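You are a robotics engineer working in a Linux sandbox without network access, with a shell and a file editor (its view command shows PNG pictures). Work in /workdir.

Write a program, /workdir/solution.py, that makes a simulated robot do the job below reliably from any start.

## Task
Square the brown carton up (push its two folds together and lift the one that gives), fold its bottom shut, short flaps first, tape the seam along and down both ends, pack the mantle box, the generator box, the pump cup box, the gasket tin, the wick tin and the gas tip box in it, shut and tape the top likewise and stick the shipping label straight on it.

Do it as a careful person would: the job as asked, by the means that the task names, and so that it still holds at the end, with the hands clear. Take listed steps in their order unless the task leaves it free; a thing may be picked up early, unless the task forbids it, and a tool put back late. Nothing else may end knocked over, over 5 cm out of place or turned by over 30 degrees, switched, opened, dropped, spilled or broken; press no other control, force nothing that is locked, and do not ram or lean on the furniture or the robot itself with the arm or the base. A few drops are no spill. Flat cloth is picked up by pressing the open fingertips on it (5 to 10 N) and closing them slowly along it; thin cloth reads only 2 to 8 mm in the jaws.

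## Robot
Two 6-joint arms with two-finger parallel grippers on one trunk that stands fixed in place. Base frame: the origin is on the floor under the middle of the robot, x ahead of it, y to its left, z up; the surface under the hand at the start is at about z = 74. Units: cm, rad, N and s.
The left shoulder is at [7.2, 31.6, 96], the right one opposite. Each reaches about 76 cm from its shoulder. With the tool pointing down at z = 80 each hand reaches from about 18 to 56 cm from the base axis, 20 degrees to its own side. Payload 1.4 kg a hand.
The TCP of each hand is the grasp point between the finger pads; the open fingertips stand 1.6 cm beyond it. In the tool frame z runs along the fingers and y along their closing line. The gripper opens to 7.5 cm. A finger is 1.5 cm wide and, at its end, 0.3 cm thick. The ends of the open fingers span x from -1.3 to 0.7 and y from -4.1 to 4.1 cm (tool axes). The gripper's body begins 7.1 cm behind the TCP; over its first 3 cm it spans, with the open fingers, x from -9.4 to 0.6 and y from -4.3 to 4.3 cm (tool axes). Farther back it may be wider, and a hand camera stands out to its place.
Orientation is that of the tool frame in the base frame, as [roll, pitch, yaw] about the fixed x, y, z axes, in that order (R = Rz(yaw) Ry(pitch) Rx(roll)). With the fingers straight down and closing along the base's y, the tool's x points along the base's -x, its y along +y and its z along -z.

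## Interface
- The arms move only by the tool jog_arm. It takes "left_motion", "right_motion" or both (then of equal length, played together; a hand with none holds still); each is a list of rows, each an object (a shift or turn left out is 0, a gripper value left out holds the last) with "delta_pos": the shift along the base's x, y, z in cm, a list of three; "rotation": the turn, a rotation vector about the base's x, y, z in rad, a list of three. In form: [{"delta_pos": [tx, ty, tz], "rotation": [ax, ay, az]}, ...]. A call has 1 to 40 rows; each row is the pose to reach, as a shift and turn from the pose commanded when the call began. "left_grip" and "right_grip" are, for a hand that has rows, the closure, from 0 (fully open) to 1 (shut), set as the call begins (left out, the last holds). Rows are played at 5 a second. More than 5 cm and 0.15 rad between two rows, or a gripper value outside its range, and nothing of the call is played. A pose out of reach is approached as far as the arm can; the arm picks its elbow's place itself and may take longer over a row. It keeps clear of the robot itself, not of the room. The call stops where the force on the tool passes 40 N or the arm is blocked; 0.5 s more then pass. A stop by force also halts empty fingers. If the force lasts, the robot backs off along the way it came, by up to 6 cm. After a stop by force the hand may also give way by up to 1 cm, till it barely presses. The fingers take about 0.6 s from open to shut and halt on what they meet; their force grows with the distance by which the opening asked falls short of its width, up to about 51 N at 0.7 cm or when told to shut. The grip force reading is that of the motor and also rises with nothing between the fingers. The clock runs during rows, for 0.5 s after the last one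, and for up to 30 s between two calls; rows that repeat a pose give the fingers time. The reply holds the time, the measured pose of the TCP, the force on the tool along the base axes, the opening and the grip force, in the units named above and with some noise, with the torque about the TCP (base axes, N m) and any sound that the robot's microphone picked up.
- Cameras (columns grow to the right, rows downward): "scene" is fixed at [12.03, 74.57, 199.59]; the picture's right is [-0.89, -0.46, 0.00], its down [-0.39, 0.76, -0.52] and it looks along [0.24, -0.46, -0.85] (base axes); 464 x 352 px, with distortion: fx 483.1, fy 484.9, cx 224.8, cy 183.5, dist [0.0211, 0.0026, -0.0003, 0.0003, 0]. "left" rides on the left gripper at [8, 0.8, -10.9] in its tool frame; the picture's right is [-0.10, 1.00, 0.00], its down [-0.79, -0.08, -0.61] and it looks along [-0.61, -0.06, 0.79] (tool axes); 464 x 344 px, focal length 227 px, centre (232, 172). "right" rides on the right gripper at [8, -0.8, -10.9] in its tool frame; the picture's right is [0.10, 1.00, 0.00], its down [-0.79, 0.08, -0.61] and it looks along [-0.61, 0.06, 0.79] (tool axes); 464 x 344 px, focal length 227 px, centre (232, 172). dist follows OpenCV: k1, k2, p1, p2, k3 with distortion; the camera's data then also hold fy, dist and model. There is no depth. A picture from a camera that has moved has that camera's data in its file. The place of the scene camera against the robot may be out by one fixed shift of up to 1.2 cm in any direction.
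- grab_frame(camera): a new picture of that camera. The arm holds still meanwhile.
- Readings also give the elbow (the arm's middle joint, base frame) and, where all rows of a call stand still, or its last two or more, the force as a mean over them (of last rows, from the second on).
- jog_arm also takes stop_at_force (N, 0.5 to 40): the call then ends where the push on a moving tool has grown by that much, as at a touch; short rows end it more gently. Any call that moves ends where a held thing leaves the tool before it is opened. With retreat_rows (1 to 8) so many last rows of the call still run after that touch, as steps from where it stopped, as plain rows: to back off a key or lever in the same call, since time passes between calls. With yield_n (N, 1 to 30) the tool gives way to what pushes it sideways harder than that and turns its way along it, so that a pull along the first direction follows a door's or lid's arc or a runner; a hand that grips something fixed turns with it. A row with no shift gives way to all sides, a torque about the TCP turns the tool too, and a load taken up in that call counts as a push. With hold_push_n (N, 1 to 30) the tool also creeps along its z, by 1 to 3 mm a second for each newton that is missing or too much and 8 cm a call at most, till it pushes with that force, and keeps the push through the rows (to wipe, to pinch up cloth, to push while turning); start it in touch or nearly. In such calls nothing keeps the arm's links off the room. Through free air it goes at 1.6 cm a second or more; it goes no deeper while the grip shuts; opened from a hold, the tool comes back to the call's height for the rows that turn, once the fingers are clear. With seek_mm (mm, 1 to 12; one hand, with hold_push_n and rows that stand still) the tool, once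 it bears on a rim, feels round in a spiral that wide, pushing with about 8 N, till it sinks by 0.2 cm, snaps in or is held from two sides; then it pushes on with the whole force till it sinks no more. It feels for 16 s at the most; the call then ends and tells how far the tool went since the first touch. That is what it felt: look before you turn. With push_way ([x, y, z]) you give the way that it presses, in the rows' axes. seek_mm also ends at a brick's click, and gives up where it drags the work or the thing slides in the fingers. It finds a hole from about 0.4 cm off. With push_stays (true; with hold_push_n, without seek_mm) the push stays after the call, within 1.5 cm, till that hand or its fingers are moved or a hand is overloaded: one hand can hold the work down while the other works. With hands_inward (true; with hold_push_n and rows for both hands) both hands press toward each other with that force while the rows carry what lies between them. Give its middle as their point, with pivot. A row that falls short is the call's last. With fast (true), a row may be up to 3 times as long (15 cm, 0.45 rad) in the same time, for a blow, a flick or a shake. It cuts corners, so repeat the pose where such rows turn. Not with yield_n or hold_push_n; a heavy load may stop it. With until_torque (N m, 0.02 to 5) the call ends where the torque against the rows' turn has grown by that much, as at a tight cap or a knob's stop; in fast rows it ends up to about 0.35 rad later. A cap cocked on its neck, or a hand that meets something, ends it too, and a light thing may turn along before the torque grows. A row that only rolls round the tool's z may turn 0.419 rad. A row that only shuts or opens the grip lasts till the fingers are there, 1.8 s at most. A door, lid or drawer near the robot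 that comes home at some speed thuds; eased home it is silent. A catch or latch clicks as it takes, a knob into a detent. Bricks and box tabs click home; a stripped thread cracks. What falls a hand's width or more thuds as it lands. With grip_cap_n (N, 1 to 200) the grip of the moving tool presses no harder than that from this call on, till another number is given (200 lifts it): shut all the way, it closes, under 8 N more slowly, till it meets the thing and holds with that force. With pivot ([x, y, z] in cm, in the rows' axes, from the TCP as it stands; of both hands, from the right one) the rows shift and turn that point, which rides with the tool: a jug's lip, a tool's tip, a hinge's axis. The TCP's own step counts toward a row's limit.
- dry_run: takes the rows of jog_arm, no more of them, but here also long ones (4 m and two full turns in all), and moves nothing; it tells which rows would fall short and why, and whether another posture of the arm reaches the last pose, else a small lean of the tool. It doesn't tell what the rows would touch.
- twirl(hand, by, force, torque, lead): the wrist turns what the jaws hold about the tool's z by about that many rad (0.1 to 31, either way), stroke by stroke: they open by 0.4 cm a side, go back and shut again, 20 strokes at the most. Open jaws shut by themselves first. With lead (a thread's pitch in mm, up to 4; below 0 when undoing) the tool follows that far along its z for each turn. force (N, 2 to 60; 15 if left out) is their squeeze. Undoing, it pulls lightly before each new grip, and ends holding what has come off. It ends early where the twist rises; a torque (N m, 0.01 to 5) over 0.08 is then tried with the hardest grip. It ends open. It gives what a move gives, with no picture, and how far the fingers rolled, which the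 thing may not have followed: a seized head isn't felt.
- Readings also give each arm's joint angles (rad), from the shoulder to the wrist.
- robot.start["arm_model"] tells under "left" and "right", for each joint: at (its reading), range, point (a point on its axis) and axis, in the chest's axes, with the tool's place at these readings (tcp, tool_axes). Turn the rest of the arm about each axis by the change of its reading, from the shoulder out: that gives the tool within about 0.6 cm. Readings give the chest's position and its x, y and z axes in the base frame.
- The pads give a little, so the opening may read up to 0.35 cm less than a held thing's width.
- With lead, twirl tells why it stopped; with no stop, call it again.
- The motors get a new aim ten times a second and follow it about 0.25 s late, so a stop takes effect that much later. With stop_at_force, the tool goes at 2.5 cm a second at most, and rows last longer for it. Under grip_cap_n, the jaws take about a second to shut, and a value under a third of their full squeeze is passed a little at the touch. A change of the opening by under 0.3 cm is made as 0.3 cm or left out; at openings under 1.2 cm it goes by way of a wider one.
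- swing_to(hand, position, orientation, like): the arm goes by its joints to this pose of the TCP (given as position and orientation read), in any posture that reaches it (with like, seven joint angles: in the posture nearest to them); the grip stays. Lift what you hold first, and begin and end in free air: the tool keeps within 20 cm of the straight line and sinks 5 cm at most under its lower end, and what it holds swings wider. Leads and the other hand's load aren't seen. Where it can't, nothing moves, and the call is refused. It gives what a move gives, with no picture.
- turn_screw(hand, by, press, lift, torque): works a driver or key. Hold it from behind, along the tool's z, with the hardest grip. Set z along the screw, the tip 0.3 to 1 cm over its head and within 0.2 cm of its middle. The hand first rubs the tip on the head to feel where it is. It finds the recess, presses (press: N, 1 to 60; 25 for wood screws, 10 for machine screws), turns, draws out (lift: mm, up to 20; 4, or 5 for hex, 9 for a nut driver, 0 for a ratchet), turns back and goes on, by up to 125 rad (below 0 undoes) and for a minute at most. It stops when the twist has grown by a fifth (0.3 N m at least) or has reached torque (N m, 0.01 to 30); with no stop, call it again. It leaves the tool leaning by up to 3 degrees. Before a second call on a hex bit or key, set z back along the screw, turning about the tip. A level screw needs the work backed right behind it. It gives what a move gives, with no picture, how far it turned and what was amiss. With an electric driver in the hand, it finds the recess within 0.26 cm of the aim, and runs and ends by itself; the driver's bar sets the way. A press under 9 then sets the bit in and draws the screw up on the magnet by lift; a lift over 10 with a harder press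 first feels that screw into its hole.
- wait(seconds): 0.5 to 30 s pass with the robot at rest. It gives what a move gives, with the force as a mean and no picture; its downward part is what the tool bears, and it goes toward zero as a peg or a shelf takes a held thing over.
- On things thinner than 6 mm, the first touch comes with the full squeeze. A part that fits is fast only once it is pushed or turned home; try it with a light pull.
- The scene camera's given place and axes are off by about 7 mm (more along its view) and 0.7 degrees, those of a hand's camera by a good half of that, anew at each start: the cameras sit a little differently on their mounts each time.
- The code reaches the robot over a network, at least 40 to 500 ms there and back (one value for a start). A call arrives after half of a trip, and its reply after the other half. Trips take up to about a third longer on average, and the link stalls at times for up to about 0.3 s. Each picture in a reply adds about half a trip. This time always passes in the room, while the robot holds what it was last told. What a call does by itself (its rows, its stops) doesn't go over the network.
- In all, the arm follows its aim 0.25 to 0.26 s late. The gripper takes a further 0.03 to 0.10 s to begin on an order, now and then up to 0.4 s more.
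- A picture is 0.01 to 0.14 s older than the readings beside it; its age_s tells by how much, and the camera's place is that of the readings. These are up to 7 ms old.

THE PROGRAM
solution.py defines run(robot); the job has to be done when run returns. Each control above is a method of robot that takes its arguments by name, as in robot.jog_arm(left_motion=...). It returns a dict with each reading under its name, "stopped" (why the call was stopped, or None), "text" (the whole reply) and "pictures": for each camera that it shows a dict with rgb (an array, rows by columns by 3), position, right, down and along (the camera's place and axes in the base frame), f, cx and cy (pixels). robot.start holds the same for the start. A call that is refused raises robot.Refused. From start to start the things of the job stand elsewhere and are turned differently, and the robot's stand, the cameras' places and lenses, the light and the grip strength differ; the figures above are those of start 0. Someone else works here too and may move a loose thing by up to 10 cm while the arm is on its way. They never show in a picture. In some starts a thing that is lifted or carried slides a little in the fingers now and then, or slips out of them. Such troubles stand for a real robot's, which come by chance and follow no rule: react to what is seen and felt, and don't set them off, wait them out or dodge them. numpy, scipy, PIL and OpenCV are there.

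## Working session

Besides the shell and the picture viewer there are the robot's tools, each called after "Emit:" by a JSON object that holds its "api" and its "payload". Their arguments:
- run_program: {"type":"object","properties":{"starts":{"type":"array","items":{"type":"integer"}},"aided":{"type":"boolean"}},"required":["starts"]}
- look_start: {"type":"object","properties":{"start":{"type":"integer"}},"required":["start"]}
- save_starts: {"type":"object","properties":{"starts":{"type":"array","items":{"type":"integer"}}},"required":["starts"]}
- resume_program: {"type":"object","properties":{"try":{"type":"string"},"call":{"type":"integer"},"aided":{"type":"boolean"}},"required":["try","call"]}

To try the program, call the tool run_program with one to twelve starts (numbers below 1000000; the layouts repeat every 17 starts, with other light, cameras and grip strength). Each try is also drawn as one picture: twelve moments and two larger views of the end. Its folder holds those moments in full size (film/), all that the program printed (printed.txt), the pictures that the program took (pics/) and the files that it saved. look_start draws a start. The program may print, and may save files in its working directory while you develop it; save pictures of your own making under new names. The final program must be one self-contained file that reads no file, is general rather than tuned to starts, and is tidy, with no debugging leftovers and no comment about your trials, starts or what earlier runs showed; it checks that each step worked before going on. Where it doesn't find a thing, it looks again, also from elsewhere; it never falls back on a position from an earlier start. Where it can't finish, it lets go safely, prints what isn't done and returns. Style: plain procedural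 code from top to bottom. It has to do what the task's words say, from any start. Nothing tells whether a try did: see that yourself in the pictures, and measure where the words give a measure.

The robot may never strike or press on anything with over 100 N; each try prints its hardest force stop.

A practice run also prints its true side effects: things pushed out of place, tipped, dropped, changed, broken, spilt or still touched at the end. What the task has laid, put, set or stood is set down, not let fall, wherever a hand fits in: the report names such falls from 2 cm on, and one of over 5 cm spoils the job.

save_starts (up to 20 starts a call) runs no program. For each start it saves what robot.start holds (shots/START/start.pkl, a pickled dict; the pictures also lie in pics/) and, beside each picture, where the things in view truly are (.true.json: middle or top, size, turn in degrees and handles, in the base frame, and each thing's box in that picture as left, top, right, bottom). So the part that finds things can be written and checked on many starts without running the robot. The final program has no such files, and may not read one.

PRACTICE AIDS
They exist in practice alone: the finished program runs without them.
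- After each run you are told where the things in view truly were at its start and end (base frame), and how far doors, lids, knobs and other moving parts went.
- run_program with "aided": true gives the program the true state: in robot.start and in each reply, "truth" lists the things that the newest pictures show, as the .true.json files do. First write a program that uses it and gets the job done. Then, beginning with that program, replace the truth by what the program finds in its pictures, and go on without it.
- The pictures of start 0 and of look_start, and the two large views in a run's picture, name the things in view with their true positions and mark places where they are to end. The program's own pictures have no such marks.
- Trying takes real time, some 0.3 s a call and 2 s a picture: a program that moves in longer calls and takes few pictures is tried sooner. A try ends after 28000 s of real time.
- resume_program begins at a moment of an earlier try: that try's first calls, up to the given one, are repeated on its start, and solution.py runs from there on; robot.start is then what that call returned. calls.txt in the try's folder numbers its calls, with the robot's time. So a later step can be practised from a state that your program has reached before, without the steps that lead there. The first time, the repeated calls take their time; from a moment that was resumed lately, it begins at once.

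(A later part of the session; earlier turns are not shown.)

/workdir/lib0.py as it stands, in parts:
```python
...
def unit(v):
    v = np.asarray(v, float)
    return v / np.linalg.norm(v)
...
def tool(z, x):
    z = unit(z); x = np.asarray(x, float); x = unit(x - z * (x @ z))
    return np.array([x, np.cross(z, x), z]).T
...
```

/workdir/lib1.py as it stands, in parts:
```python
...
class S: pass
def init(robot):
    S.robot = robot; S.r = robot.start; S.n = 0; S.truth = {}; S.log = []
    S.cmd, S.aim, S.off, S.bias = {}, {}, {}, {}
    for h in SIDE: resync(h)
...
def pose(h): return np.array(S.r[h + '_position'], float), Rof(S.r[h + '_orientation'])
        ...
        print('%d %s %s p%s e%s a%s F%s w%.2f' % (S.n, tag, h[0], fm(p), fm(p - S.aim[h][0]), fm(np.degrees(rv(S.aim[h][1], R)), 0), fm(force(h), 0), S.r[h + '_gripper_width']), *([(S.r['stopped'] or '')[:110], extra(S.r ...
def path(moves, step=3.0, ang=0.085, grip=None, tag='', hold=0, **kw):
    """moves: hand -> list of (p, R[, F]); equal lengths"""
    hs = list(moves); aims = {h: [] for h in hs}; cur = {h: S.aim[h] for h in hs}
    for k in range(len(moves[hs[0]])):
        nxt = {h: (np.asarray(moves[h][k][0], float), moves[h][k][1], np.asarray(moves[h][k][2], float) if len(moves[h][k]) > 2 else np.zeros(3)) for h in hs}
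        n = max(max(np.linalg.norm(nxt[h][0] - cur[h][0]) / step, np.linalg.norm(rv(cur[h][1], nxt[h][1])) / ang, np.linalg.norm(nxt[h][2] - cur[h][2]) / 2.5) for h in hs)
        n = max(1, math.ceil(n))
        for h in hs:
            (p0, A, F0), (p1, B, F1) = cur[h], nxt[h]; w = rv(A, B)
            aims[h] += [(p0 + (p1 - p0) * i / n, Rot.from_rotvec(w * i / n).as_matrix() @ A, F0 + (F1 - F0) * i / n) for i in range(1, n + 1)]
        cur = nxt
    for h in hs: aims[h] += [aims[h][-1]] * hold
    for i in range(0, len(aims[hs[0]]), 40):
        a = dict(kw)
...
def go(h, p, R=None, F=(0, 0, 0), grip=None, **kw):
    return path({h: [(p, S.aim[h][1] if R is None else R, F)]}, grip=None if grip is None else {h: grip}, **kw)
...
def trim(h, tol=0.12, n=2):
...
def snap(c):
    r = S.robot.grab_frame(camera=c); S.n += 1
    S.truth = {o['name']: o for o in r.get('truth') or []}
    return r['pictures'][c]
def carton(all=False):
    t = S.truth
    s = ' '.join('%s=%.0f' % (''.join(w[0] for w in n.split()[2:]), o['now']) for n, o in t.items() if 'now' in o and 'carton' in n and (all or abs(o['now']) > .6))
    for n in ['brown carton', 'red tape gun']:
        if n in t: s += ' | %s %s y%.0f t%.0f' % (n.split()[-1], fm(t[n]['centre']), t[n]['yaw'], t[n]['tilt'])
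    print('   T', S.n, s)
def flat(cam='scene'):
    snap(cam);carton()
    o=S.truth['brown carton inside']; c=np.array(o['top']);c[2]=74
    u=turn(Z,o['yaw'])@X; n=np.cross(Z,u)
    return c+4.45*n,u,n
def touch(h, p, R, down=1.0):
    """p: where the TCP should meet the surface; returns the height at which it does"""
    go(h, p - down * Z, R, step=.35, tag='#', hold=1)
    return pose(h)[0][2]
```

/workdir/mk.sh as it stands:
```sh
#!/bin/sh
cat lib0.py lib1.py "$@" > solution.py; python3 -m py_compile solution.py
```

Emit:
{"api": "resume_program", "payload": {"try": "runs/014_start1", "call": 1, "aided": true}}

```text
start 1: the program crashed; ended at 33 s after 18 calls; force stops 0; side effects: or carton back is still touched; or carton back bottom is still touched; picture: runs/024_start1/film.png
truly, at the start (base frame, cm): brown carton middle [51.4, 10.1, 74.2], turned -88.0 degrees; mantle box middle [43.4, 39.2, 76.7], turned 67.0 degrees; brown carton inside top [46.9, 9.9, 81.8], turned -88.0 degrees; generator box middle [63.7, 32.1, 76.4], turned 68.0 degrees; pump cup box middle [47.1, 49.1, 76.6], turned 72.0 degrees; gasket tin middle [53.0, 35.1, 76.4], turned 67.0 degrees; wick tin middle [56.9, 45.4, 76.8], turned 72.0 degrees; gas tip box middle [67.6, 42.4, 76.5], turned 72.0 degrees; shipping label middle [54.4, -39.9, 82.7], turned -89.0 degrees; brown carton back bottom flap middle [43.0, -5.2, 75.1], turned to 0.0 degrees (shut 90.0, open 0.0); brown carton front bottom flap middle [42.5, 9.8, 74.2], turned to 0.0 degrees (shut 90.0, open 0.0); brown carton left bottom flap middle [42.8, 13.3, 74.8], turned to 0.0 degrees (shut 90.0, open 0.0); brown carton back wall middle [51.9, -4.9, 75.1], turned to 178.0 degrees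 (shut 90.0, open 0.0); brown carton left wall middle [51.3, 13.6, 74.8], turned to 2.0 degrees (shut 90.0, open 0.0); brown carton back top flap middle [60.7, -4.7, 75.1], turned to 0.0 degrees (shut 90.0, open 0.0); red tape gun middle [53.5, -24.4, 78.1], turned 1.0 degrees
truly, at the end (base frame, cm): brown carton middle [51.5, 10.0, 74.5], turned -89.0 degrees; mantle box middle [43.4, 39.2, 76.7], turned 67.0 degrees; brown carton inside top [47.0, 9.7, 82.2], turned -89.0 degrees; generator box middle [63.7, 32.1, 76.4], turned 68.0 degrees; pump cup box middle [47.1, 49.1, 76.6], turned 72.0 degrees; gasket tin middle [53.0, 35.1, 76.4], turned 67.0 degrees; wick tin middle [56.9, 45.4, 76.8], turned 72.0 degrees; gas tip box middle [67.6, 42.4, 76.5], turned 72.0 degrees; shipping label middle [54.4, -39.9, 82.7], turned -89.0 degrees; brown carton back bottom flap middle [43.0, -5.2, 74.9], turned to 0.5 degrees (shut 90.0, open 0.0); brown carton front bottom flap middle [42.6, 9.8, 74.5], turned to -0.0 degrees (shut 90.0, open 0.0); brown carton back wall middle [51.8, -5.0, 74.9], turned to 178.0 degrees (shut 90.0, open 0.0); red tape gun middle [53.5, -24.4, 78.1], turned 1.0 degrees; brown carton right bottom flap middle [43.4, -8.7, 74.2], turned to -0.1 degrees (shut 90.0, open 0.0); brown carton left bottom flap middle [42.9, 13.3, 75.3], turned to 0.0 degrees (shut 90.0, open 0.0); brown carton back top flap middle [60.7, -4.8, 74.9], turned to 0.0 degrees (shut 90.0, open 0.0)
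truly, parts that move: brown carton back bottom flap turns from 90 (shut) to 0 (open) degrees: 0 at the start, 0 to 0.5 on the way, 0.5 at the end; brown carton front bottom flap turns from 90 (shut) to 0 (open) degrees: 0 at the start, 0 to 0 on the way, -0 at the end; brown carton left bottom flap turns from 90 (shut) to 0 (open) degrees: 0 at the start, 0 to 0 on the way, 0 at the end; brown carton back wall turns from 90 (shut) to 0 (open) degrees: 178 at the start, 178 to 178 on the way, 178 at the end; brown carton left wall turns from 90 (shut) to 0 (open) degrees: 2 at the start, 2 to 2 on the way, 2 at the end; brown carton back top flap turns from 90 (shut) to 0 (open) degrees: 0 at the start, 0 to 0 on the way, 0 at the end; brown carton front top flap turns from 90 (shut) to 0 (open) degrees: 0 at the start, 0 to 0 on the way, 0 at the end; brown carton right bottom flap turns from 90 (shut) to 0 (open) degrees: 0 at the start, -0.1 to 0 on the way, -0.1 at the end
   T 1 bw=178 | carton [51.4 10.1 74.2] y-88 t0 | gun [53.5 -24.4 78.1] y1 t0
3  r p[53.0 -14.6 76.2] e[-1.0 -0.5 -0.3] a[-1 2 0] F[5 1 13] w0.00  
z0 0.11608827788462861
6  l p[36.4 -3.0 75.2] e[-0.3 0.3 -0.1] a[1 -1 -0] F[1 -2 -4] w0.00  
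9  l p[38.6 -3.5 75.8] e[0.1 -0.2 0.4] a[-1 -0 0] F[-4 5 3] w0.00  
10  l p[39.5 -3.7 77.6] e[0.9 -0.4 1.2] a[-1 -2 0] F[2 -2 -2] w0.00  
   T 11 bw=178 | carton [51.5 10.0 74.6] y-89 t2 | gun [53.5 -24.4 78.1] y1 t0
12  l p[40.5 2.4 78.0] e[1.3 -0.4 1.8] a[-1 -4 1] F[2 -4 -3] w0.00  
   T 13 bw=178 | carton [51.5 10.0 74.6] y-89 t2 | gun [53.5 -24.4 78.1] y1 t0
14  r p[53.0 -14.5 76.4] e[-0.9 -0.4 -0.1] a[-0 2 0] F[8 1 7] w0.00  
15  l p[41.6 2.0 78.4] e[1.6 -0.8 2.5] a[-2 -5 2] F[-3 2 3] w0.00  
16  l p[40.5 2.5 75.8] e[0.5 -0.4 0.4] a[-0 -0 -1] F[-2 3 18] w0.00  
   T 17 bw=178 lw=2 | carton [51.5 10.0 74.5] y-89 t2 | gun [53.5 -24.4 78.1] y1 t0
Traceback (most recent call last):
  File "solution.py", line 186, in run
    go('right',ad(10),D)
    ~~^^^^^^^^^^^^^^^^^^
  File "solution.py", line 129, in go
    return path({h: [(p, S.aim[h][1] if R is None else R, F)]}, grip=None if grip is None else {h: grip}, **kw)
  File "solution.py", line 122, in path
    S.r = S.robot.jog_arm(**a); S.n += 1
          ~~~~~~~~~~~~~~~^^^^^
Refused: row 1 steps farther than a row can; nothing moved
```

```bash
cd /workdir; sed -i 's/np.linalg.norm(nxt\[h\]\[2\] - cur\[h\]\[2\]) \/ 2.5/np.linalg.norm(nxt[h][2] - cur[h][2]) \/ 1.8/; s/def path(moves, step=3.0, ang=0.085/def path(moves, step=2.6, ang=0.08/' lib1.py; cat > e4.py <<'E'
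def run(robot):
    init(robot)
    c,u,n=flat()
    L=tool(-Z+.2*n,-u)
    def al(nn,z): return c+0*u+nn*n+Z*z-1.5*L[:,2]
    path({'left':[(al(-14.5,8),L),(al(-14.5,2.5),L)]},tag='#',grip={'left':1})
    go('left',al(-14.5,.6),step=.3,tag='#')
    go('left',al(-11.8,.6),step=.4,tag='#')
    go('left',al(-11.6,.35),F=-24*Z,step=.4)
    c,u,n=flat()
    m=c+22*u
    R=tool(-Z+.85*n,u)
    def at(nn,z): return m+nn*n+Z*z-1.5*R[:,2]
    path({'right':[(at(-14.5,8),R),(at(-14.5,2.5),R)]},tag='#')
    go('right',at(-14.5,.1),step=.4,tag='#')
    go('right',at(-12.5,0),R,3*n,step=.4,tag='#')
    go('right',at(-12.2,1.5),R,3*n,step=.5,tag='#')
    go('right',at(-12.2,2.2),R,3*n,step=.5,tag='#')
    snap('right');carton()
    R=tool(-Z+1.5*n,u)
    go('right',at(-11.2,2.0),R,3*n,step=.5)
    snap('right');carton()
    for z in [3,4,5.5,7,8.5,10]:
        go('right',at(-11,z),R,3*n,step=.5)
        snap('right');carton()
    go('right',S.aim['right'][0]-7*n,step=1)
    snap('right');carton()
    robot.wait(seconds=10)
    snap('scene');carton()
E
./mk.sh e4.py
```

```text
(no output)
```

Emit:
{"api": "resume_program", "payload": {"try": "runs/014_start1", "call": 1, "aided": true}}

```text
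start 1: the program ran to its end; ended at 54 s after 30 calls; force stops 0; side effects: or carton front bottom is still touched; picture: runs/025_start1/film.png
truly, at the start (base frame, cm): brown carton middle [51.4, 10.1, 74.2], turned -88.0 degrees; mantle box middle [43.4, 39.2, 76.7], turned 67.0 degrees; brown carton inside top [46.9, 9.9, 81.8], turned -88.0 degrees; generator box middle [63.7, 32.1, 76.4], turned 68.0 degrees; pump cup box middle [47.1, 49.1, 76.6], turned 72.0 degrees; gasket tin middle [53.0, 35.1, 76.4], turned 67.0 degrees; wick tin middle [56.9, 45.4, 76.8], turned 72.0 degrees; gas tip box middle [67.6, 42.4, 76.5], turned 72.0 degrees; shipping label middle [54.4, -39.9, 82.7], turned -89.0 degrees; brown carton back bottom flap middle [43.0, -5.2, 75.1], turned to 0.0 degrees (shut 90.0, open 0.0); brown carton front bottom flap middle [42.5, 9.8, 74.2], turned to 0.0 degrees (shut 90.0, open 0.0); brown carton left bottom flap middle [42.8, 13.3, 74.8], turned to 0.0 degrees (shut 90.0, open 0.0); brown carton back wall middle [51.9, -4.9, 75.1], turned to 178.0 degrees (shut 90.0, open 0.0); brown carton left wall middle [51.3, 13.6, 74.8], turned to 2.0 degrees (shut 90.0, open 0.0); brown carton back top flap middle [60.7, -4.7, 75.1], turned to 0.0 degrees (shut 90.0, open 0.0); red tape gun middle [53.5, -24.4, 78.1], turned 1.0 degrees
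truly, at the end (base frame, cm): brown carton middle [51.8, 10.4, 74.2], turned -87.0 degrees; mantle box middle [43.4, 39.2, 76.7], turned 67.0 degrees; brown carton inside top [47.3, 10.1, 81.8], turned -87.0 degrees; generator box middle [63.7, 32.1, 76.4], turned 68.0 degrees; pump cup box middle [47.1, 49.1, 76.6], turned 72.0 degrees; gasket tin middle [53.0, 35.1, 76.4], turned 67.0 degrees; wick tin middle [56.9, 45.4, 76.8], turned 72.0 degrees; gas tip box middle [67.6, 42.4, 76.5], turned 72.0 degrees; shipping label middle [54.4, -39.9, 82.7], turned -89.0 degrees; brown carton front bottom flap middle [42.9, 9.9, 74.2], turned to -0.2 degrees (shut 90.0, open 0.0); brown carton left bottom flap middle [43.1, 13.4, 74.8], turned to 0.2 degrees (shut 90.0, open 0.0); brown carton left wall middle [51.6, 13.9, 74.8], turned to 2.0 degrees (shut 90.0, open 0.0); brown carton back bottom flap middle [43.7, -5.1, 75.1], turned to -0.7 degrees (shut 90.0, open 0.0); brown carton right bottom flap middle [44.3, -8.6, 74.4], turned to -0.1 degrees (shut 90.0, open 0.0); brown carton back wall middle [52.6, -4.6, 75.1], turned to 178.0 degrees (shut 90.0, open 0.0); brown carton left top flap middle [60.1, 14.3, 74.8], turned to -0.1 degrees (shut 90.0, open 0.0)
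truly, parts that move: brown carton back bottom flap turns from 90 (shut) to 0 (open) degrees: 0 at the start, -4 to 0.5 on the way, -0.7 at the end; brown carton front bottom flap turns from 90 (shut) to 0 (open) degrees: 0 at the start, -2.5 to 0 on the way, -0.2 at the end; brown carton left bottom flap turns from 90 (shut) to 0 (open) degrees: 0 at the start, 0 to 0.2 on the way, 0.2 at the end; brown carton back wall turns from 90 (shut) to 0 (open) degrees: 178 at the start, 171.1 to 178 on the way, 178 at the end; brown carton left wall turns from 90 (shut) to 0 (open) degrees: 2 at the start, 2 to 8.9 on the way, 2 at the end; brown carton back top flap turns from 90 (shut) to 0 (open) degrees: 0 at the start, 0 to 0 on the way, 0 at the end; brown carton left top flap turns from 90 (shut) to 0 (open) degrees: 0 at the start, -0.1 to 0 on the way, -0.1 at the end; brown carton front top flap turns from 90 (shut) to 0 (open) degrees: 0 at the start, 0 to 0 on the way, 0 at the end
   T 1 bw=178 | carton [51.4 10.1 74.2] y-88 t0 | gun [53.5 -24.4 78.1] y1 t0
5  l p[38.9 9.7 75.7] e[-0.5 0.1 -0.1] a[0 1 -0] F[-4 1 26] w0.00  
   T 6 lw=2 bw=178 | carton [51.5 10.1 74.2] y-88 t0
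   T 12 fbf=-1 bbf=-2 lw=7 rw=7 bw=173 | carton [51.6 10.1 74.2] y-88 t0
13  r p[39.3 -12.3 76.2] e[-0.5 0.0 -0.6] a[-0 3 2] F[-2 1 3] w0.00  
   T 14 fbf=-1 bbf=-2 lw=4 rw=4 bw=176 | carton [51.7 10.3 74.2] y-87 t0
15  r p[39.5 -12.3 77.0] e[-0.5 0.1 -0.8] a[-0 2 1] F[-2 2 -7] w0.00  
   T 16 fbf=-1 bbf=-2 lw=7 rw=7 bw=173 | carton [51.8 10.4 74.2] y-87 t0
17  r p[39.5 -12.2 78.0] e[-0.5 0.2 -0.8] a[0 2 2] F[-0 3 -8] w0.00  
   T 18 fbf=-2 bbf=-4 lw=9 rw=9 bw=171 | carton [51.8 10.4 74.3] y-87 t1
19  r p[39.7 -12.3 80.0] e[-0.3 0.0 -0.3] a[0 2 1] F[0 2 -4] w0.00  
   T 20 bbf=-1 lw=2 rw=2 bw=178 | carton [51.8 10.4 74.2] y-87 t0
21  r p[40.5 -12.1 82.3] e[0.5 0.2 0.5] a[2 -1 1] F[0 2 -3] w0.00  
   T 22 bbf=-1 lw=2 rw=2 bw=178 | carton [51.8 10.4 74.2] y-87 t0
23  r p[40.5 -12.1 84.0] e[0.6 0.3 0.6] a[2 -1 0] F[1 1 -5] w0.00  
   T 24 bbf=-1 lw=2 rw=2 bw=178 | carton [51.8 10.4 74.2] y-87 t0
25  r p[40.7 -12.0 85.5] e[0.8 0.4 0.7] a[2 -1 0] F[-0 1 -1] w0.00  
   T 26 bbf=-1 lw=2 rw=2 bw=178 | carton [51.8 10.4 74.2] y-87 t0
27  r p[32.9 -12.6 84.8] e[-0.1 0.0 0.0] a[1 0 0] F[3 2 -2] w0.00  
   T 28 lw=2 bbf=-1 bw=178 | carton [51.8 10.4 74.2] y-87 t0
   T 29 lw=2 bbf=-1 bw=178 | carton [51.8 10.4 74.2] y-87 t0
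```

```bash
cd /workdir; grep -n . runs/021_start1/calls.txt | sed -n 14,19p; cat > e4.py <<'E'
def run(robot):
    init(robot)
    c,u,n=flat()
    R=tool(-Z-.3*u+.15*n,-n)
    tip=1.6*R[:,2]+3.75*R[:,1]*np.sign(R[:,1]@u)
    def at(uu,z): return c+uu*u-9.5*n+Z*z-tip
    go('right',pose('right')[0]+6*Z,tag='#')
    go('right',at(27,6),R,grip=0,tag='#')
    go('right',at(27,1.5),R,tag='#')
    zr=touch('right',at(27,0),R)-at(0,0)[2]
    print('z0',zr)
    def arc(a):
        t=math.radians(a);uu=11+15*math.cos(t)+.35*math.sin(t);z=.35+15*math.sin(t)-.35*math.cos(t)
        d=unit(-(uu+11)*u-z*Z)
        return at(uu-.2,zr+z-.3),R,7*d
    go('right',at(27,zr+.25),tag='#')
    go('right',*arc(2)[:2],step=.4)
    go('right',*arc(2),step=.4)
    prev=2
    for a in [8,14,20,30,45,65,90]:
        path({'right':[arc(b) for b in np.linspace(prev,a,4)[1:]]},step=.6);prev=a
        snap('right');carton()
E
./mk.sh e4.py
```

```text
14:14 30.1 s jog_arm
15:15 32.0 s jog_arm
16:16 34.3 s jog_arm
17:17 34.6 s grab_frame
18:18 35.6 s jog_arm
19:19 37.0 s jog_arm
```

Emit:
{"api": "resume_program", "payload": {"try": "runs/021_start1", "call": 16, "aided": true}}

```text
start 1: the program ran to its end; ended at 55 s after 22 calls; force stops 1, the hardest at 40 N; side effects: or carton back bottom is still touched; picture: runs/026_start1/film.png
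truly, at the start (base frame, cm): brown carton middle [51.4, 10.1, 74.2], turned -88.0 degrees; mantle box middle [43.4, 39.2, 76.7], turned 67.0 degrees; brown carton inside top [46.9, 9.9, 81.8], turned -88.0 degrees; generator box middle [63.7, 32.1, 76.4], turned 68.0 degrees; pump cup box middle [47.1, 49.1, 76.6], turned 72.0 degrees; gasket tin middle [53.0, 35.1, 76.4], turned 67.0 degrees; wick tin middle [56.9, 45.4, 76.8], turned 72.0 degrees; gas tip box middle [67.6, 42.4, 76.5], turned 72.0 degrees; shipping label middle [54.4, -39.9, 82.7], turned -89.0 degrees; brown carton back bottom flap middle [43.0, -5.2, 75.1], turned to 0.0 degrees (shut 90.0, open 0.0); brown carton front bottom flap middle [42.5, 9.8, 74.2], turned to 0.0 degrees (shut 90.0, open 0.0); brown carton left bottom flap middle [42.8, 13.3, 74.8], turned to 0.0 degrees (shut 90.0, open 0.0); brown carton back wall middle [51.9, -4.9, 75.1], turned to 178.0 degrees (shut 90.0, open 0.0); brown carton left wall middle [51.3, 13.6, 74.8], turned to 2.0 degrees (shut 90.0, open 0.0); brown carton back top flap middle [60.7, -4.7, 75.1], turned to 0.0 degrees (shut 90.0, open 0.0); red tape gun middle [53.5, -24.4, 78.1], turned 1.0 degrees
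truly, at the end (base frame, cm): brown carton middle [52.7, 13.7, 74.2], turned -88.0 degrees; mantle box middle [43.4, 39.2, 76.7], turned 67.0 degrees; brown carton inside top [48.2, 13.6, 81.9], turned -88.0 degrees; generator box middle [63.7, 32.1, 76.4], turned 68.0 degrees; pump cup box middle [47.1, 49.1, 76.6], turned 72.0 degrees; gasket tin middle [53.0, 35.1, 76.4], turned 67.0 degrees; wick tin middle [56.9, 45.4, 76.8], turned 72.0 degrees; gas tip box middle [67.6, 42.4, 76.5], turned 72.0 degrees; shipping label middle [54.4, -39.9, 82.7], turned -89.0 degrees; brown carton front bottom flap middle [43.8, 13.4, 74.2], turned to 0.2 degrees (shut 90.0, open 0.0); brown carton left bottom flap middle [44.1, 17.0, 74.8], turned to 0.1 degrees (shut 90.0, open 0.0); brown carton back bottom flap middle [44.3, -1.5, 75.1], turned to 0.6 degrees (shut 90.0, open 0.0); brown carton back wall middle [53.2, -1.3, 75.1], turned to 178.0 degrees (shut 90.0, open 0.0); brown carton left wall middle [52.5, 17.2, 74.8], turned to 2.0 degrees (shut 90.0, open 0.0); brown carton back top flap middle [62.0, -1.0, 75.1], turned to 0.1 degrees (shut 90.0, open 0.0); red tape gun middle [53.5, -24.4, 78.1], turned 1.0 degrees
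truly, parts that move: brown carton back bottom flap turns from 90 (shut) to 0 (open) degrees: 0 at the start, 0 to 1 on the way, 0.6 at the end; brown carton front bottom flap turns from 90 (shut) to 0 (open) degrees: 0 at the start, -0.1 to 0.2 on the way, 0.2 at the end; brown carton left bottom flap turns from 90 (shut) to 0 (open) degrees: 0 at the start, 0 to 0.2 on the way, 0.1 at the end; brown carton back wall turns from 90 (shut) to 0 (open) degrees: 178 at the start, 178 to 178 on the way, 178 at the end; brown carton left wall turns from 90 (shut) to 0 (open) degrees: 2 at the start, 2 to 2 on the way, 2 at the end; brown carton back top flap turns from 90 (shut) to 0 (open) degrees: 0 at the start, 0 to 0.1 on the way, 0.1 at the end; brown carton front top flap turns from 90 (shut) to 0 (open) degrees: 0 at the start, 0 to 0.1 on the way, 0.1 at the end; brown carton right bottom flap turns from 90 (shut) to 0 (open) degrees: -0.3 at the start, -0.6 to -0.2 on the way, -0.2 at the end
   T 1 bw=178 lw=2 | carton [52.5 12.3 74.2] y-89 t0 | gun [53.5 -24.4 78.1] y1 t0
4 # r p[42.9 -12.0 76.7] e[-0.2 -0.3 -1.4] a[-0 0 0] F[-1 -1 2] w7.46 stopped in row 2 (right hand): the force on the tool passed its limit at 40 N (the readings are from after the 
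z0 -0.01450005292171852
7  r p[43.0 -10.6 76.8] e[-0.1 -0.0 0.0] a[0 0 0] F[-4 -2 2] w7.48  
8  r p[43.1 -9.0 77.1] e[-0.1 1.6 0.3] a[3 -0 1] F[-7 -6 0] w7.49  
9  r p[43.1 -8.9 77.7] e[-0.0 1.6 -0.7] a[3 -0 1] F[5 -1 -9] w7.50  
   T 10 bbf=1 bw=178 lw=2 | carton [52.6 13.5 74.4] y-89 t1 | gun [53.5 -24.4 78.1] y1 t0
11  r p[43.2 -8.8 78.9] e[0.1 1.4 -1.0] a[2 -1 1] F[2 -4 -8] w7.50  
   T 12 bbf=1 bw=178 lw=2 | carton [52.6 13.6 74.7] y-89 t3 | gun [53.5 -24.4 78.1] y1 t0
13  r p[43.4 -6.6 82.2] e[0.3 3.2 0.8] a[6 -2 2] F[1 1 -2] w7.48  
   T 14 bw=178 lw=2 | carton [52.7 13.7 74.2] y-88 t0 | gun [53.5 -24.4 78.1] y1 t0
15  r p[43.1 -6.4 82.7] e[0.0 2.3 -1.2] a[6 -1 2] F[1 0 -2] w7.48  right hand out of reach, approached as far as the arm can: row 3 (row 3: the arm would meet the other arm; short by 0.4 cm and 0.0 rad)
   T 16 bw=178 lw=2 | carton [52.7 13.7 74.2] y-88 t0 | gun [53.5 -24.4 78.1] y1 t0
17  r p[43.1 -6.4 82.7] e[0.1 -0.0 -4.3] a[6 -1 2] F[1 -0 -3] w7.48  right hand out of reach, approached as far as the arm can: row 1 (row 1: the arm would meet the other arm; short by 1.4 cm and 0.017 rad)
   T 18 bw=178 lw=2 | carton [52.7 13.7 74.2] y-88 t0 | gun [53.5 -24.4 78.1] y1 t0
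19  r p[43.1 -6.4 82.7] e[0.2 -4.2 -7.4] a[6 -1 2] F[0 -0 -2] w7.48  right hand out of reach, approached as far as the arm can: row 1 (row 1: the arm would meet the other arm; short by 1.5 cm and 0.017 rad)
   T 20 bw=178 lw=2 | carton [52.7 13.7 74.2] y-88 t0 | gun [53.5 -24.4 78.1] y1 t0
21  r p[43.1 -6.4 82.7] e[0.3 -10.5 -8.9] a[6 -1 2] F[1 0 -3] w7.48  right hand out of reach, approached as far as the arm can: row 1 (row 1: the arm would meet the other arm; short by 1.3 cm and 0.017 rad)
   T 22 bw=178 lw=2 | carton [52.7 13.7 74.2] y-88 t0 | gun [53.5 -24.4 78.1] y1 t0
```

```bash
cd /workdir; python3 - <<'E'
s=open('e4.py').read()
s='''def run(robot):
    init(robot)
    c,u,n=flat()
    L=tool(-Z+.2*n,-u)
    def al(nn,z): return c+0*u+nn*n+Z*z-1.5*L[:,2]
    path({'left':[(al(-14.5,8),L),(al(-14.5,2.5),L)]},tag='#',grip={'left':1})
    go('left',al(-14.5,.6),step=.3,tag='#')
    go('left',al(-11.8,.6),step=.4,tag='#')
    go('left',al(-11.6,.35),F=-24*Z,step=.4)
    c,u,n=flat()
    m=c+22*u
    R=tool(-Z+.85*n,u)
    def at(nn,z): return m+nn*n+Z*z-1.5*R[:,2]
    path({'right':[(at(-14.5,8),R),(at(-14.5,2.5),R)]},tag='#')
    go('right',at(-14.5,.1),step=.4,tag='#')
    go('right',at(-12.5,0),R,3*n,step=.4,tag='#')
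    go('right',at(-12.2,1.5),R,3*n,step=.5,tag='#')
    go('right',at(-11.7,2.0),R,3*n,step=.5,tag='#')
    snap('right');carton()
    R=tool(-Z+1.5*n,u)
    for nn,z in [(-10,1.6),(-8.8,2.0),(-8.3,3.5),(-8.3,5.5),(-8.3,7.5),(-8.3,9.5)]:
        go('right',at(nn,z),R,3*n+2*Z,step=.5)
        snap('right');carton()
    go('right',S.aim['right'][0]-9*n,step=1)
    snap('right');carton()
    robot.wait(seconds=10)
    snap('scene');carton()
'''
open('e4.py','w').write(s)
E
./mk.sh e4.py
```

```text
(no output)
```

Emit:
{"api": "resume_program", "payload": {"try": "runs/014_start1", "call": 1, "aided": true}}

```text
start 1: the program ran to its end; ended at 54 s after 28 calls; force stops 0; side effects: or carton front bottom is still touched; picture: runs/027_start1/film.png
truly, at the start (base frame, cm): brown carton middle [51.4, 10.1, 74.2], turned -88.0 degrees; mantle box middle [43.4, 39.2, 76.7], turned 67.0 degrees; brown carton inside top [46.9, 9.9, 81.8], turned -88.0 degrees; generator box middle [63.7, 32.1, 76.4], turned 68.0 degrees; pump cup box middle [47.1, 49.1, 76.6], turned 72.0 degrees; gasket tin middle [53.0, 35.1, 76.4], turned 67.0 degrees; wick tin middle [56.9, 45.4, 76.8], turned 72.0 degrees; gas tip box middle [67.6, 42.4, 76.5], turned 72.0 degrees; shipping label middle [54.4, -39.9, 82.7], turned -89.0 degrees; brown carton back bottom flap middle [43.0, -5.2, 75.1], turned to 0.0 degrees (shut 90.0, open 0.0); brown carton front bottom flap middle [42.5, 9.8, 74.2], turned to 0.0 degrees (shut 90.0, open 0.0); brown carton left bottom flap middle [42.8, 13.3, 74.8], turned to 0.0 degrees (shut 90.0, open 0.0); brown carton back wall middle [51.9, -4.9, 75.1], turned to 178.0 degrees (shut 90.0, open 0.0); brown carton left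 wall middle [51.3, 13.6, 74.8], turned to 2.0 degrees (shut 90.0, open 0.0); brown carton back top flap middle [60.7, -4.7, 75.1], turned to 0.0 degrees (shut 90.0, open 0.0); red tape gun middle [53.5, -24.4, 78.1], turned 1.0 degrees
truly, at the end (base frame, cm): brown carton middle [52.6, 11.6, 74.2], turned -82.0 degrees; mantle box middle [43.4, 39.2, 76.7], turned 67.0 degrees; brown carton inside top [48.2, 10.9, 81.9], turned -82.0 degrees; generator box middle [63.7, 32.1, 76.4], turned 68.0 degrees; pump cup box middle [47.1, 49.1, 76.6], turned 72.0 degrees; gasket tin middle [53.0, 35.1, 76.4], turned 67.0 degrees; wick tin middle [56.9, 45.4, 76.8], turned 72.0 degrees; gas tip box middle [67.6, 42.4, 76.5], turned 72.0 degrees; shipping label middle [54.4, -39.9, 82.7], turned -89.0 degrees; brown carton front bottom flap middle [43.8, 10.3, 74.2], turned to -0.2 degrees (shut 90.0, open 0.0); brown carton left bottom flap middle [43.7, 13.8, 74.9], turned to -0.2 degrees (shut 90.0, open 0.0); brown carton left wall middle [52.1, 15.0, 74.9], turned to 2.3 degrees (shut 90.0, open 0.0); brown carton back bottom flap middle [46.0, -4.5, 75.1], turned to 0.5 degrees (shut 90.0, open 0.0); brown carton right bottom flap middle [46.9, -8.0, 74.5], turned to -0.1 degrees (shut 90.0, open 0.0); brown carton back wall middle [54.8, -3.3, 75.2], turned to 177.7 degrees (shut 90.0, open 0.0); brown carton left top flap middle [60.5, 16.3, 74.9], turned to -0.4 degrees (shut 90.0, open 0.0)
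truly, parts that move: brown carton back bottom flap turns from 90 (shut) to 0 (open) degrees: 0 at the start, -9.8 to 0.5 on the way, 0.5 at the end; brown carton front bottom flap turns from 90 (shut) to 0 (open) degrees: 0 at the start, -8.1 to 0 on the way, -0.2 at the end; brown carton left bottom flap turns from 90 (shut) to 0 (open) degrees: 0 at the start, -0.2 to 0.2 on the way, -0.2 at the end; brown carton back wall turns from 90 (shut) to 0 (open) degrees: 178 at the start, 159.8 to 178 on the way, 177.7 at the end; brown carton left wall turns from 90 (shut) to 0 (open) degrees: 2 at the start, 2 to 20.2 on the way, 2.3 at the end; brown carton back top flap turns from 90 (shut) to 0 (open) degrees: 0 at the start, 0 to 0 on the way, 0 at the end; brown carton left top flap turns from 90 (shut) to 0 (open) degrees: 0 at the start, -0.4 to 0 on the way, -0.4 at the end; brown carton front top flap turns from 90 (shut) to 0 (open) degrees: 0 at the start, 0 to 0 on the way, 0 at the end
   T 1 bw=178 | carton [51.4 10.1 74.2] y-88 t0 | gun [53.5 -24.4 78.1] y1 t0
5  l p[38.9 9.7 75.7] e[-0.6 0.0 -0.1] a[0 1 -0] F[-3 1 26] w0.00  
   T 6 lw=2 bw=178 | carton [51.5 10.1 74.2] y-88 t0
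   T 12 fbf=-1 bbf=-2 lw=5 rw=5 bw=175 | carton [51.6 10.1 74.2] y-88 t0
13  r p[40.8 -12.2 76.4] e[-0.2 0.1 -0.0] a[0 1 1] F[-3 0 1] w0.00  
   T 14 fbf=-1 bbf=-2 lw=5 rw=5 bw=175 | carton [52.2 10.9 74.2] y-85 t0
15  r p[42.0 -12.1 76.9] e[-0.1 0.2 0.0] a[0 0 1] F[-6 -2 -4] w0.00  
   T 16 fbf=-2 bbf=-2 lw=6 rw=6 bw=174 | carton [52.5 11.4 74.2] y-82 t1
17  r p[42.4 -12.0 78.3] e[-0.2 0.3 -0.1] a[0 1 1] F[-5 -1 -5] w0.00  
   T 18 fbf=-3 bbf=-4 lw=10 rw=10 bw=170 | carton [52.6 11.5 74.3] y-82 t1
19  r p[42.6 -11.7 80.3] e[-0.1 0.6 -0.0] a[1 1 2] F[-1 4 -7] w0.00  
   T 20 fbf=-6 bbf=-7 lw=15 rw=15 bw=165 | carton [52.6 11.6 74.5] y-82 t2
21  r p[42.8 -11.3 82.3] e[0.1 0.9 -0.0] a[2 1 2] F[-1 3 -6] w0.00  
   T 22 fbf=-8 bbf=-10 lw=20 rw=20 bw=160 | carton [52.6 11.6 74.6] y-82 t3
23  r p[43.1 -11.7 84.9] e[0.4 0.6 0.6] a[1 -1 1] F[-1 0 -4] w0.00  
   T 24 lw=2 rw=2 bw=178 | carton [52.6 11.6 74.2] y-82 t0
25  r p[33.7 -12.6 84.3] e[0.0 -0.0 -0.0] a[0 1 0] F[4 2 -2] w0.00  
   T 26 lw=2 bw=178 | carton [52.6 11.6 74.2] y-82 t0
   T 27 lw=2 bw=178 | carton [52.6 11.6 74.2] y-82 t0
```

```bash
cd /workdir
cat > e4.py <<'E'
def run(robot):
    init(robot)
    c,u,n=flat()
    L=tool(-Z+.58*u+.1*n,-n)
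    def al(uu,z): return c+uu*u+Z*z-1.5*L[:,2]
    def Rr(a): return tool(-Z+(.25+a/300)*n+a/400*u,-n)
    def at(uu,z,a=0): return c+uu*u+Z*z-1.5*Rr(a)[:,2]
    go('left',pose('left')[0]+3*Z,tag='#')
    path({'left':[(al(-13,8),L),(al(-13,2.5),L)],'right':[(at(27.5,14),Rr(0)),(at(27.5,3),Rr(0))]},tag='#',grip={'left':1,'right':1},step=1.5)
    zl=touch('left',al(-13,0),L)-al(0,0)[2]
    zr=touch('right',at(27.5,0),Rr(0))-at(0,0)[2]
    print('z0',zl,zr)
    go('left',al(-13,zl),L,-6*Z,tag='#')
    go('right',at(27.5,zr+.3),tag='#');trim('right')
    go('right',at(24.0,zr+.3),step=.4)
    c0=c
    snap('scene');carton()
    ul=(pose('left')[0]-al(0,0))@u; ur=(pose('right')[0]-at(0,0))@u
    print(ul,ur)
    def both(a,F,dz=0):
        t=math.radians(a);du=15*math.cos(t)-15+.35*math.sin(t);z=15*math.sin(t)-.52
        d=unit(-(37+du)*u-z*Z)
        return (al(ul,zl),L,F*(d@u)*-u-8*Z),(at(ur+du,zr+.3+z+dz,a),Rr(a),F*d)
    def mv(ws,**k):
        path({'left':[w[0] for w in ws],'right':[w[1] for w in ws]},**k);snap('right');carton()
    mv([both(2,10)],step=.4)
    mv([both(2,22)],step=.4)
    mv([both(8,22)],step=.4)
    mv([both(15,21)],step=.4)
    mv([both(22,19),both(30,18)],step=.5)
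E
./mk.sh e4.py; sed -n 5,8p runs/021_start1/calls.txt
```

```text
5 12.0 s jog_arm
6 13.3 s jog_arm
7 13.5 s grab_frame
8 19.1 s jog_arm
```

Emit:
{"api": "resume_program", "payload": {"try": "runs/021_start1", "call": 7, "aided": true}}

```text
start 1: the program ran to its end; ended at 51 s after 19 calls; force stops 0; side effects: or carton left is still touched; picture: runs/028_start1/film.png
truly, at the start (base frame, cm): brown carton middle [51.4, 10.1, 74.2], turned -88.0 degrees; mantle box middle [43.4, 39.2, 76.7], turned 67.0 degrees; brown carton inside top [46.9, 9.9, 81.8], turned -88.0 degrees; generator box middle [63.7, 32.1, 76.4], turned 68.0 degrees; pump cup box middle [47.1, 49.1, 76.6], turned 72.0 degrees; gasket tin middle [53.0, 35.1, 76.4], turned 67.0 degrees; wick tin middle [56.9, 45.4, 76.8], turned 72.0 degrees; gas tip box middle [67.6, 42.4, 76.5], turned 72.0 degrees; shipping label middle [54.4, -39.9, 82.7], turned -89.0 degrees; brown carton back bottom flap middle [43.0, -5.2, 75.1], turned to 0.0 degrees (shut 90.0, open 0.0); brown carton front bottom flap middle [42.5, 9.8, 74.2], turned to 0.0 degrees (shut 90.0, open 0.0); brown carton left bottom flap middle [42.8, 13.3, 74.8], turned to 0.0 degrees (shut 90.0, open 0.0); brown carton back wall middle [51.9, -4.9, 75.1], turned to 178.0 degrees (shut 90.0, open 0.0); brown carton left wall middle [51.3, 13.6, 74.8], turned to 2.0 degrees (shut 90.0, open 0.0); brown carton back top flap middle [60.7, -4.7, 75.1], turned to 0.0 degrees (shut 90.0, open 0.0); red tape gun middle [53.5, -24.4, 78.1], turned 1.0 degrees
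truly, at the end (base frame, cm): mantle box middle [43.5, 39.3, 76.7], turned 68.0 degrees; brown carton inside top [47.4, 9.7, 81.8], turned -85.0 degrees; generator box middle [63.8, 32.4, 76.4], turned 68.0 degrees; pump cup box middle [47.1, 49.2, 76.6], turned 72.0 degrees; gasket tin middle [53.2, 35.2, 76.4], turned 68.0 degrees; wick tin middle [56.9, 45.6, 76.8], turned 72.0 degrees; gas tip box middle [67.6, 42.7, 76.5], turned 72.0 degrees; shipping label middle [54.4, -39.9, 82.7], turned -89.0 degrees; brown carton left wall middle [51.5, 13.6, 74.8], turned to 2.0 degrees (shut 90.0, open 0.0); brown carton back wall middle [53.1, -4.9, 75.1], turned to 178.0 degrees (shut 90.0, open 0.0); brown carton left bottom flap middle [43.0, 12.8, 74.8], turned to 0.0 degrees (shut 90.0, open 0.0); brown carton left top flap middle [60.0, 14.3, 74.8], turned to 0.0 degrees (shut 90.0, open 0.0); brown carton back bottom flap middle [44.3, -5.6, 75.1], turned to 0.0 degrees (shut 90.0, open 0.0); brown carton back top flap middle [62.0, -4.1, 75.1], turned to 0.0 degrees (shut 90.0, open 0.0); brown carton front bottom flap middle [42.9, 9.3, 74.2], turned to 0.1 degrees (shut 90.0, open 0.0); brown carton front top flap middle [60.6, 10.9, 74.2], turned to 0.1 degrees (shut 90.0, open 0.0)
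truly, parts that move: brown carton back bottom flap turns from 90 (shut) to 0 (open) degrees: 0 at the start, 0 to 0 on the way, 0 at the end; brown carton front bottom flap turns from 90 (shut) to 0 (open) degrees: 0 at the start, 0 to 0.1 on the way, 0.1 at the end; brown carton left bottom flap turns from 90 (shut) to 0 (open) degrees: 0 at the start, 0 to 0 on the way, 0 at the end; brown carton back wall turns from 90 (shut) to 0 (open) degrees: 178 at the start, 178 to 178 on the way, 178 at the end; brown carton left wall turns from 90 (shut) to 0 (open) degrees: 2 at the start, 2 to 2 on the way, 2 at the end; brown carton back top flap turns from 90 (shut) to 0 (open) degrees: 0 at the start, 0 to 0 on the way, 0 at the end; brown carton front top flap turns from 90 (shut) to 0 (open) degrees: 0 at the start, 0 to 0.1 on the way, 0.1 at the end; brown carton left top flap turns from 90 (shut) to 0 (open) degrees: 0 at the start, 0 to 0 on the way, 0 at the end
   T 1 bw=178 lw=2 | carton [52.2 12.3 74.2] y-88 t0
z0 -0.07271922498755146 0.14478624978200116
8  r p[52.8 -11.9 76.0] e[0.1 -0.2 0.1] a[0 -1 0] F[-6 -4 2] w0.00  
   T 9 lw=2 bw=178 | gun [53.5 -24.4 78.1] y1 t0
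-13.346138179053442 24.220887766493025
10  l p[51.7 25.9 75.2] e[0.1 -0.5 -0.0] a[-0 -1 -1] F[3 9 1] w0.00
10  r p[52.6 -10.9 76.2] e[-0.1 0.9 0.3] a[2 -0 1] F[2 -8 1] w0.00  
   T 11 rw=2 lw=2 bw=178 | gun [53.5 -24.4 78.1] y1 t0
12  l p[51.7 26.1 75.2] e[0.1 -0.4 -0.0] a[1 -1 -1] F[0 0 -1] w0.00
12  r p[52.1 -11.8 76.1] e[-0.6 0.1 0.2] a[-1 0 2] F[-2 -2 -0] w0.00 stopped in row 7 (right hand): the arm was blocked; the commanded pose is now the measured one 
   T 13 rw=2 lw=2 bw=178 | gun [53.5 -24.4 78.1] y1 t0
14  l p[51.8 26.1 75.2] e[0.2 -0.3 0.0] a[1 -0 -1] F[1 1 0] w0.00
14  r p[51.7 -11.3 76.1] e[-1.0 0.5 -1.4] a[-0 2 1] F[-1 -2 1] w0.00 stopped in row 13 (right hand): the arm was blocked; the commanded pose is now the measured one 
   T 15 lw=2 bw=178 | gun [53.5 -24.4 78.1] y1 t0
16  l p[51.8 26.1 75.2] e[0.2 -0.3 -0.0] a[1 -1 -1] F[-1 0 -1] w0.00
16  r p[51.4 -11.2 77.8] e[-1.2 0.2 -1.5] a[-0 3 0] F[-0 -0 1] w0.00 stopped in row 13 (right hand): the arm was blocked; the commanded pose is now the measured one 
   T 17 lw=2 bw=178 | gun [53.5 -24.4 78.1] y1 t0
18  l p[50.7 21.2 75.6] e[-1.0 -5.3 0.4] a[-10 2 -2] F[-3 5 6] w0.00
18  r p[51.6 2.1 83.5] e[-0.9 12.0 0.6] a[22 -1 7] F[1 0 -2] w0.00  
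   T 19 lw=2 bw=178
```

```bash
cd /workdir; python3 - <<'E'
s=open('e4.py').read()
i=s.index("    mv([both(2,10)]")
s=s[:i]+'''    mv([both(2,10)],step=.4)
    mv([both(2,18)],step=.4)
    mv([both(5,18)],step=.4)
    mv([both(8,18)],step=.4)
    mv([both(8,20)],step=.4)
    mv([both(12,20)],step=.4)
    mv([both(12,22)],step=.4)
    snap('left')
'''
s=s.replace("zr+.3","zr+.15")
open('e4.py','w').write(s)
E
./mk.sh e4.py
```

```text
(no output)
```

Emit:
{"api": "resume_program", "payload": {"try": "runs/021_start1", "call": 7, "aided": true}}

```text
start 1: the program ran to its end; ended at 50 s after 26 calls; force stops 0; side effects: or carton left is still touched; picture: runs/029_start1/film.png
truly, at the start (base frame, cm): brown carton middle [51.4, 10.1, 74.2], turned -88.0 degrees; mantle box middle [43.4, 39.2, 76.7], turned 67.0 degrees; brown carton inside top [46.9, 9.9, 81.8], turned -88.0 degrees; generator box middle [63.7, 32.1, 76.4], turned 68.0 degrees; pump cup box middle [47.1, 49.1, 76.6], turned 72.0 degrees; gasket tin middle [53.0, 35.1, 76.4], turned 67.0 degrees; wick tin middle [56.9, 45.4, 76.8], turned 72.0 degrees; gas tip box middle [67.6, 42.4, 76.5], turned 72.0 degrees; shipping label middle [54.4, -39.9, 82.7], turned -89.0 degrees; brown carton back bottom flap middle [43.0, -5.2, 75.1], turned to 0.0 degrees (shut 90.0, open 0.0); brown carton front bottom flap middle [42.5, 9.8, 74.2], turned to 0.0 degrees (shut 90.0, open 0.0); brown carton left bottom flap middle [42.8, 13.3, 74.8], turned to 0.0 degrees (shut 90.0, open 0.0); brown carton back wall middle [51.9, -4.9, 75.1], turned to 178.0 degrees (shut 90.0, open 0.0); brown carton left wall middle [51.3, 13.6, 74.8], turned to 2.0 degrees (shut 90.0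, open 0.0); brown carton back top flap middle [60.7, -4.7, 75.1], turned to 0.0 degrees (shut 90.0, open 0.0); red tape gun middle [53.5, -24.4, 78.1], turned 1.0 degrees
truly, at the end (base frame, cm): brown carton middle [52.1, 9.7, 74.2], turned -87.0 degrees; mantle box middle [43.4, 39.3, 76.7], turned 67.0 degrees; brown carton inside top [47.7, 9.5, 81.8], turned -87.0 degrees; generator box middle [63.7, 32.1, 76.4], turned 68.0 degrees; pump cup box middle [47.1, 49.1, 76.6], turned 72.0 degrees; gasket tin middle [53.0, 35.1, 76.4], turned 67.0 degrees; wick tin middle [56.9, 45.4, 76.8], turned 72.0 degrees; gas tip box middle [67.6, 42.4, 76.5], turned 72.0 degrees; shipping label middle [54.4, -39.9, 82.7], turned -89.0 degrees; brown carton left wall middle [52.0, 13.2, 74.8], turned to 2.0 degrees (shut 90.0, open 0.0); brown carton back wall middle [52.9, -5.3, 75.1], turned to 178.0 degrees (shut 90.0, open 0.0); brown carton left bottom flap middle [43.5, 12.8, 74.8], turned to -0.0 degrees (shut 90.0, open 0.0); brown carton back bottom flap middle [44.1, -5.7, 75.1], turned to 0.1 degrees (shut 90.0, open 0.0); brown carton left top flap middle [60.4, 13.7, 74.8], turned to 0.0 degrees (shut 90.0, open 0.0); brown carton front bottom flap middle [43.3, 9.2, 74.2], turned to 0.4 degrees (shut 90.0, open 0.0); brown carton back top flap middle [61.8, -4.8, 75.1], turned to 0.1 degrees (shut 90.0, open 0.0)
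truly, parts that move: brown carton back bottom flap turns from 90 (shut) to 0 (open) degrees: 0 at the start, 0 to 0.1 on the way, 0.1 at the end; brown carton front bottom flap turns from 90 (shut) to 0 (open) degrees: 0 at the start, 0 to 0.4 on the way, 0.4 at the end; brown carton left bottom flap turns from 90 (shut) to 0 (open) degrees: 0 at the start, 0 to 0 on the way, -0 at the end; brown carton back wall turns from 90 (shut) to 0 (open) degrees: 178 at the start, 178 to 178 on the way, 178 at the end; brown carton left wall turns from 90 (shut) to 0 (open) degrees: 2 at the start, 2 to 2 on the way, 2 at the end; brown carton back top flap turns from 90 (shut) to 0 (open) degrees: 0 at the start, 0 to 0.1 on the way, 0.1 at the end; brown carton front top flap turns from 90 (shut) to 0 (open) degrees: 0.1 at the start, 0.1 to 0.1 on the way, 0.1 at the end; brown carton right bottom flap turns from 90 (shut) to 0 (open) degrees: -0 at the start, -0 to 0.3 on the way, 0.3 at the end
   T 1 bw=178 lw=2 | carton [52.2 12.3 74.2] y-88 t0
z0 -0.12271922498754861 0.13478624978201026
10  r p[53.0 -11.9 75.9] e[0.3 -0.3 0.2] a[0 -1 -0] F[-6 -4 1] w0.00  
   T 11 lw=2 bw=178 | carton [52.2 14.1 74.2] y-88 t0 | gun [53.5 -24.4 78.1] y1 t0
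-13.327895337348187 24.277139217250426
12  l p[51.5 25.6 75.2] e[-0.2 -0.8 0.0] a[-0 -0 -1] F[2 8 2] w0.00
12  r p[53.0 -11.2 76.0] e[0.2 0.7 0.2] a[1 -1 0] F[3 -6 -1] w0.00  
   T 13 rw=2 lw=2 bw=178 | carton [52.2 14.4 74.2] y-88 t0 | gun [53.5 -24.4 78.1] y1 t0
14  l p[51.4 25.4 75.2] e[-0.2 -1.0 0.0] a[-1 -0 -1] F[-8 11 4] w0.00
14  r p[52.9 -10.9 76.0] e[0.2 1.0 0.3] a[2 -1 1] F[7 -14 -1] w0.00  
   T 15 rw=2 lw=2 bw=178 | carton [52.2 14.4 74.2] y-89 t0 | gun [53.5 -24.4 78.1] y1 t0
16  l p[51.5 25.4 75.2] e[-0.2 -1.0 0.0] a[-1 -0 -1] F[-5 13 4] w0.00
16  r p[52.9 -10.9 76.1] e[0.2 1.0 -0.5] a[2 -0 1] F[5 -15 -3] w0.00  
   T 17 rw=2 lw=2 bw=178 | carton [52.2 14.4 74.2] y-89 t0 | gun [53.5 -24.4 78.1] y1 t0
18  l p[51.5 25.4 75.2] e[-0.2 -1.0 0.0] a[-1 -0 -1] F[-5 14 4] w0.00
18  r p[52.8 -10.8 76.7] e[0.1 1.0 -0.6] a[2 -0 1] F[7 -13 -2] w0.00  
   T 19 rw=2 lw=2 bw=178 | carton [52.1 14.4 74.4] y-89 t1 | gun [53.5 -24.4 78.1] y1 t0
20  l p[51.4 25.4 75.2] e[-0.2 -1.0 0.1] a[-1 -0 -1] F[-4 15 2] w0.00
20  r p[52.5 -10.7 76.8] e[-0.2 1.1 -0.5] a[2 0 1] F[1 -19 -1] w0.00  
   T 21 rw=2 lw=2 bw=178 | carton [52.1 14.4 74.4] y-89 t1 | gun [53.5 -24.4 78.1] y1 t0
22  l p[51.5 25.8 75.2] e[-0.1 -0.6 0.0] a[1 -1 -1] F[-1 2 1] w0.00
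22  r p[52.2 -11.7 77.3] e[-0.5 -0.1 -1.0] a[-1 1 1] F[-1 -1 -0] w0.00 stopped in row 3 (right hand): the arm was blocked; the commanded pose is now the measured one 
   T 23 rw=2 lw=2 bw=178 | carton [52.1 14.4 74.2] y-89 t0 | gun [53.5 -24.4 78.1] y1 t0
24  l p[50.8 20.9 75.5] e[-0.8 -5.5 0.4] a[-9 2 -2] F[1 12 5] w0.00
24  r p[51.8 2.3 80.8] e[-0.9 13.9 2.5] a[26 -2 8] F[-4 -3 -2] w0.00  
   T 25 lw=2 bw=178 | carton [52.1 9.7 74.2] y-87 t0
```

```bash
cd /workdir
cat > e4.py <<'E'
def run(robot):
    init(robot)
    c,u,n=flat()
    L=tool(-Z+.3*n+.4*u,-n-.8*u)
    def al(z): return c+9*u-1*n+Z*z-1.5*L[:,2]
    R=tool(-Z+1.1*n-.2*u,u+.2*n)
    def at(nn,z,R=R): return c+19*u+nn*n+Z*z-1.5*R[:,2]
    path({'left':[(al(12),L),(al(3),L)],'right':[(at(-14.5,12),R),(at(-14.5,2.5),R)]},tag='#',grip={'left':1,'right':1},step=1.5)
    go('left',al(1),step=.4,tag='#');go('left',al(1),L,-22*Z,step=.4)
    zr=touch('right',at(-14,0),R)-at(0,0)[2]
    go('right',at(-14,zr+.2),tag='#');trim('right')
    go('right',at(-11,zr+.1),step=.4)
    n0=(pose('right')[0]-at(0,0))@n
    print('zr',zr,'n0',n0)
    go('right',at(n0,zr+.3),R,3*n,step=.4)
    def arc(a,r):
        t=math.radians(a)
        return at(n0+7.4-r*math.cos(t),zr+.5+r*math.sin(t)),R,(a*.15)*(math.cos(t)*Z+math.sin(t)*n)+2.5*(math.cos(t)*n-math.sin(t)*Z)
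    for ws in [[(8,7.4)],[(14,6.8)],[(22,6),(30,5.5)],[(40,5.5)]]:
        path({'right':[arc(*w) for w in ws]},step=.5)
        snap('right');carton()
    def back():
        p=S.aim['right'][0]
        go('right',p-2*n-1*Z,step=1,tag='#');go('right',p-6*n-1*Z,step=1,tag='#');snap('right');carton()
    back()
E
./mk.sh e4.py
```

```text
(no output)
```

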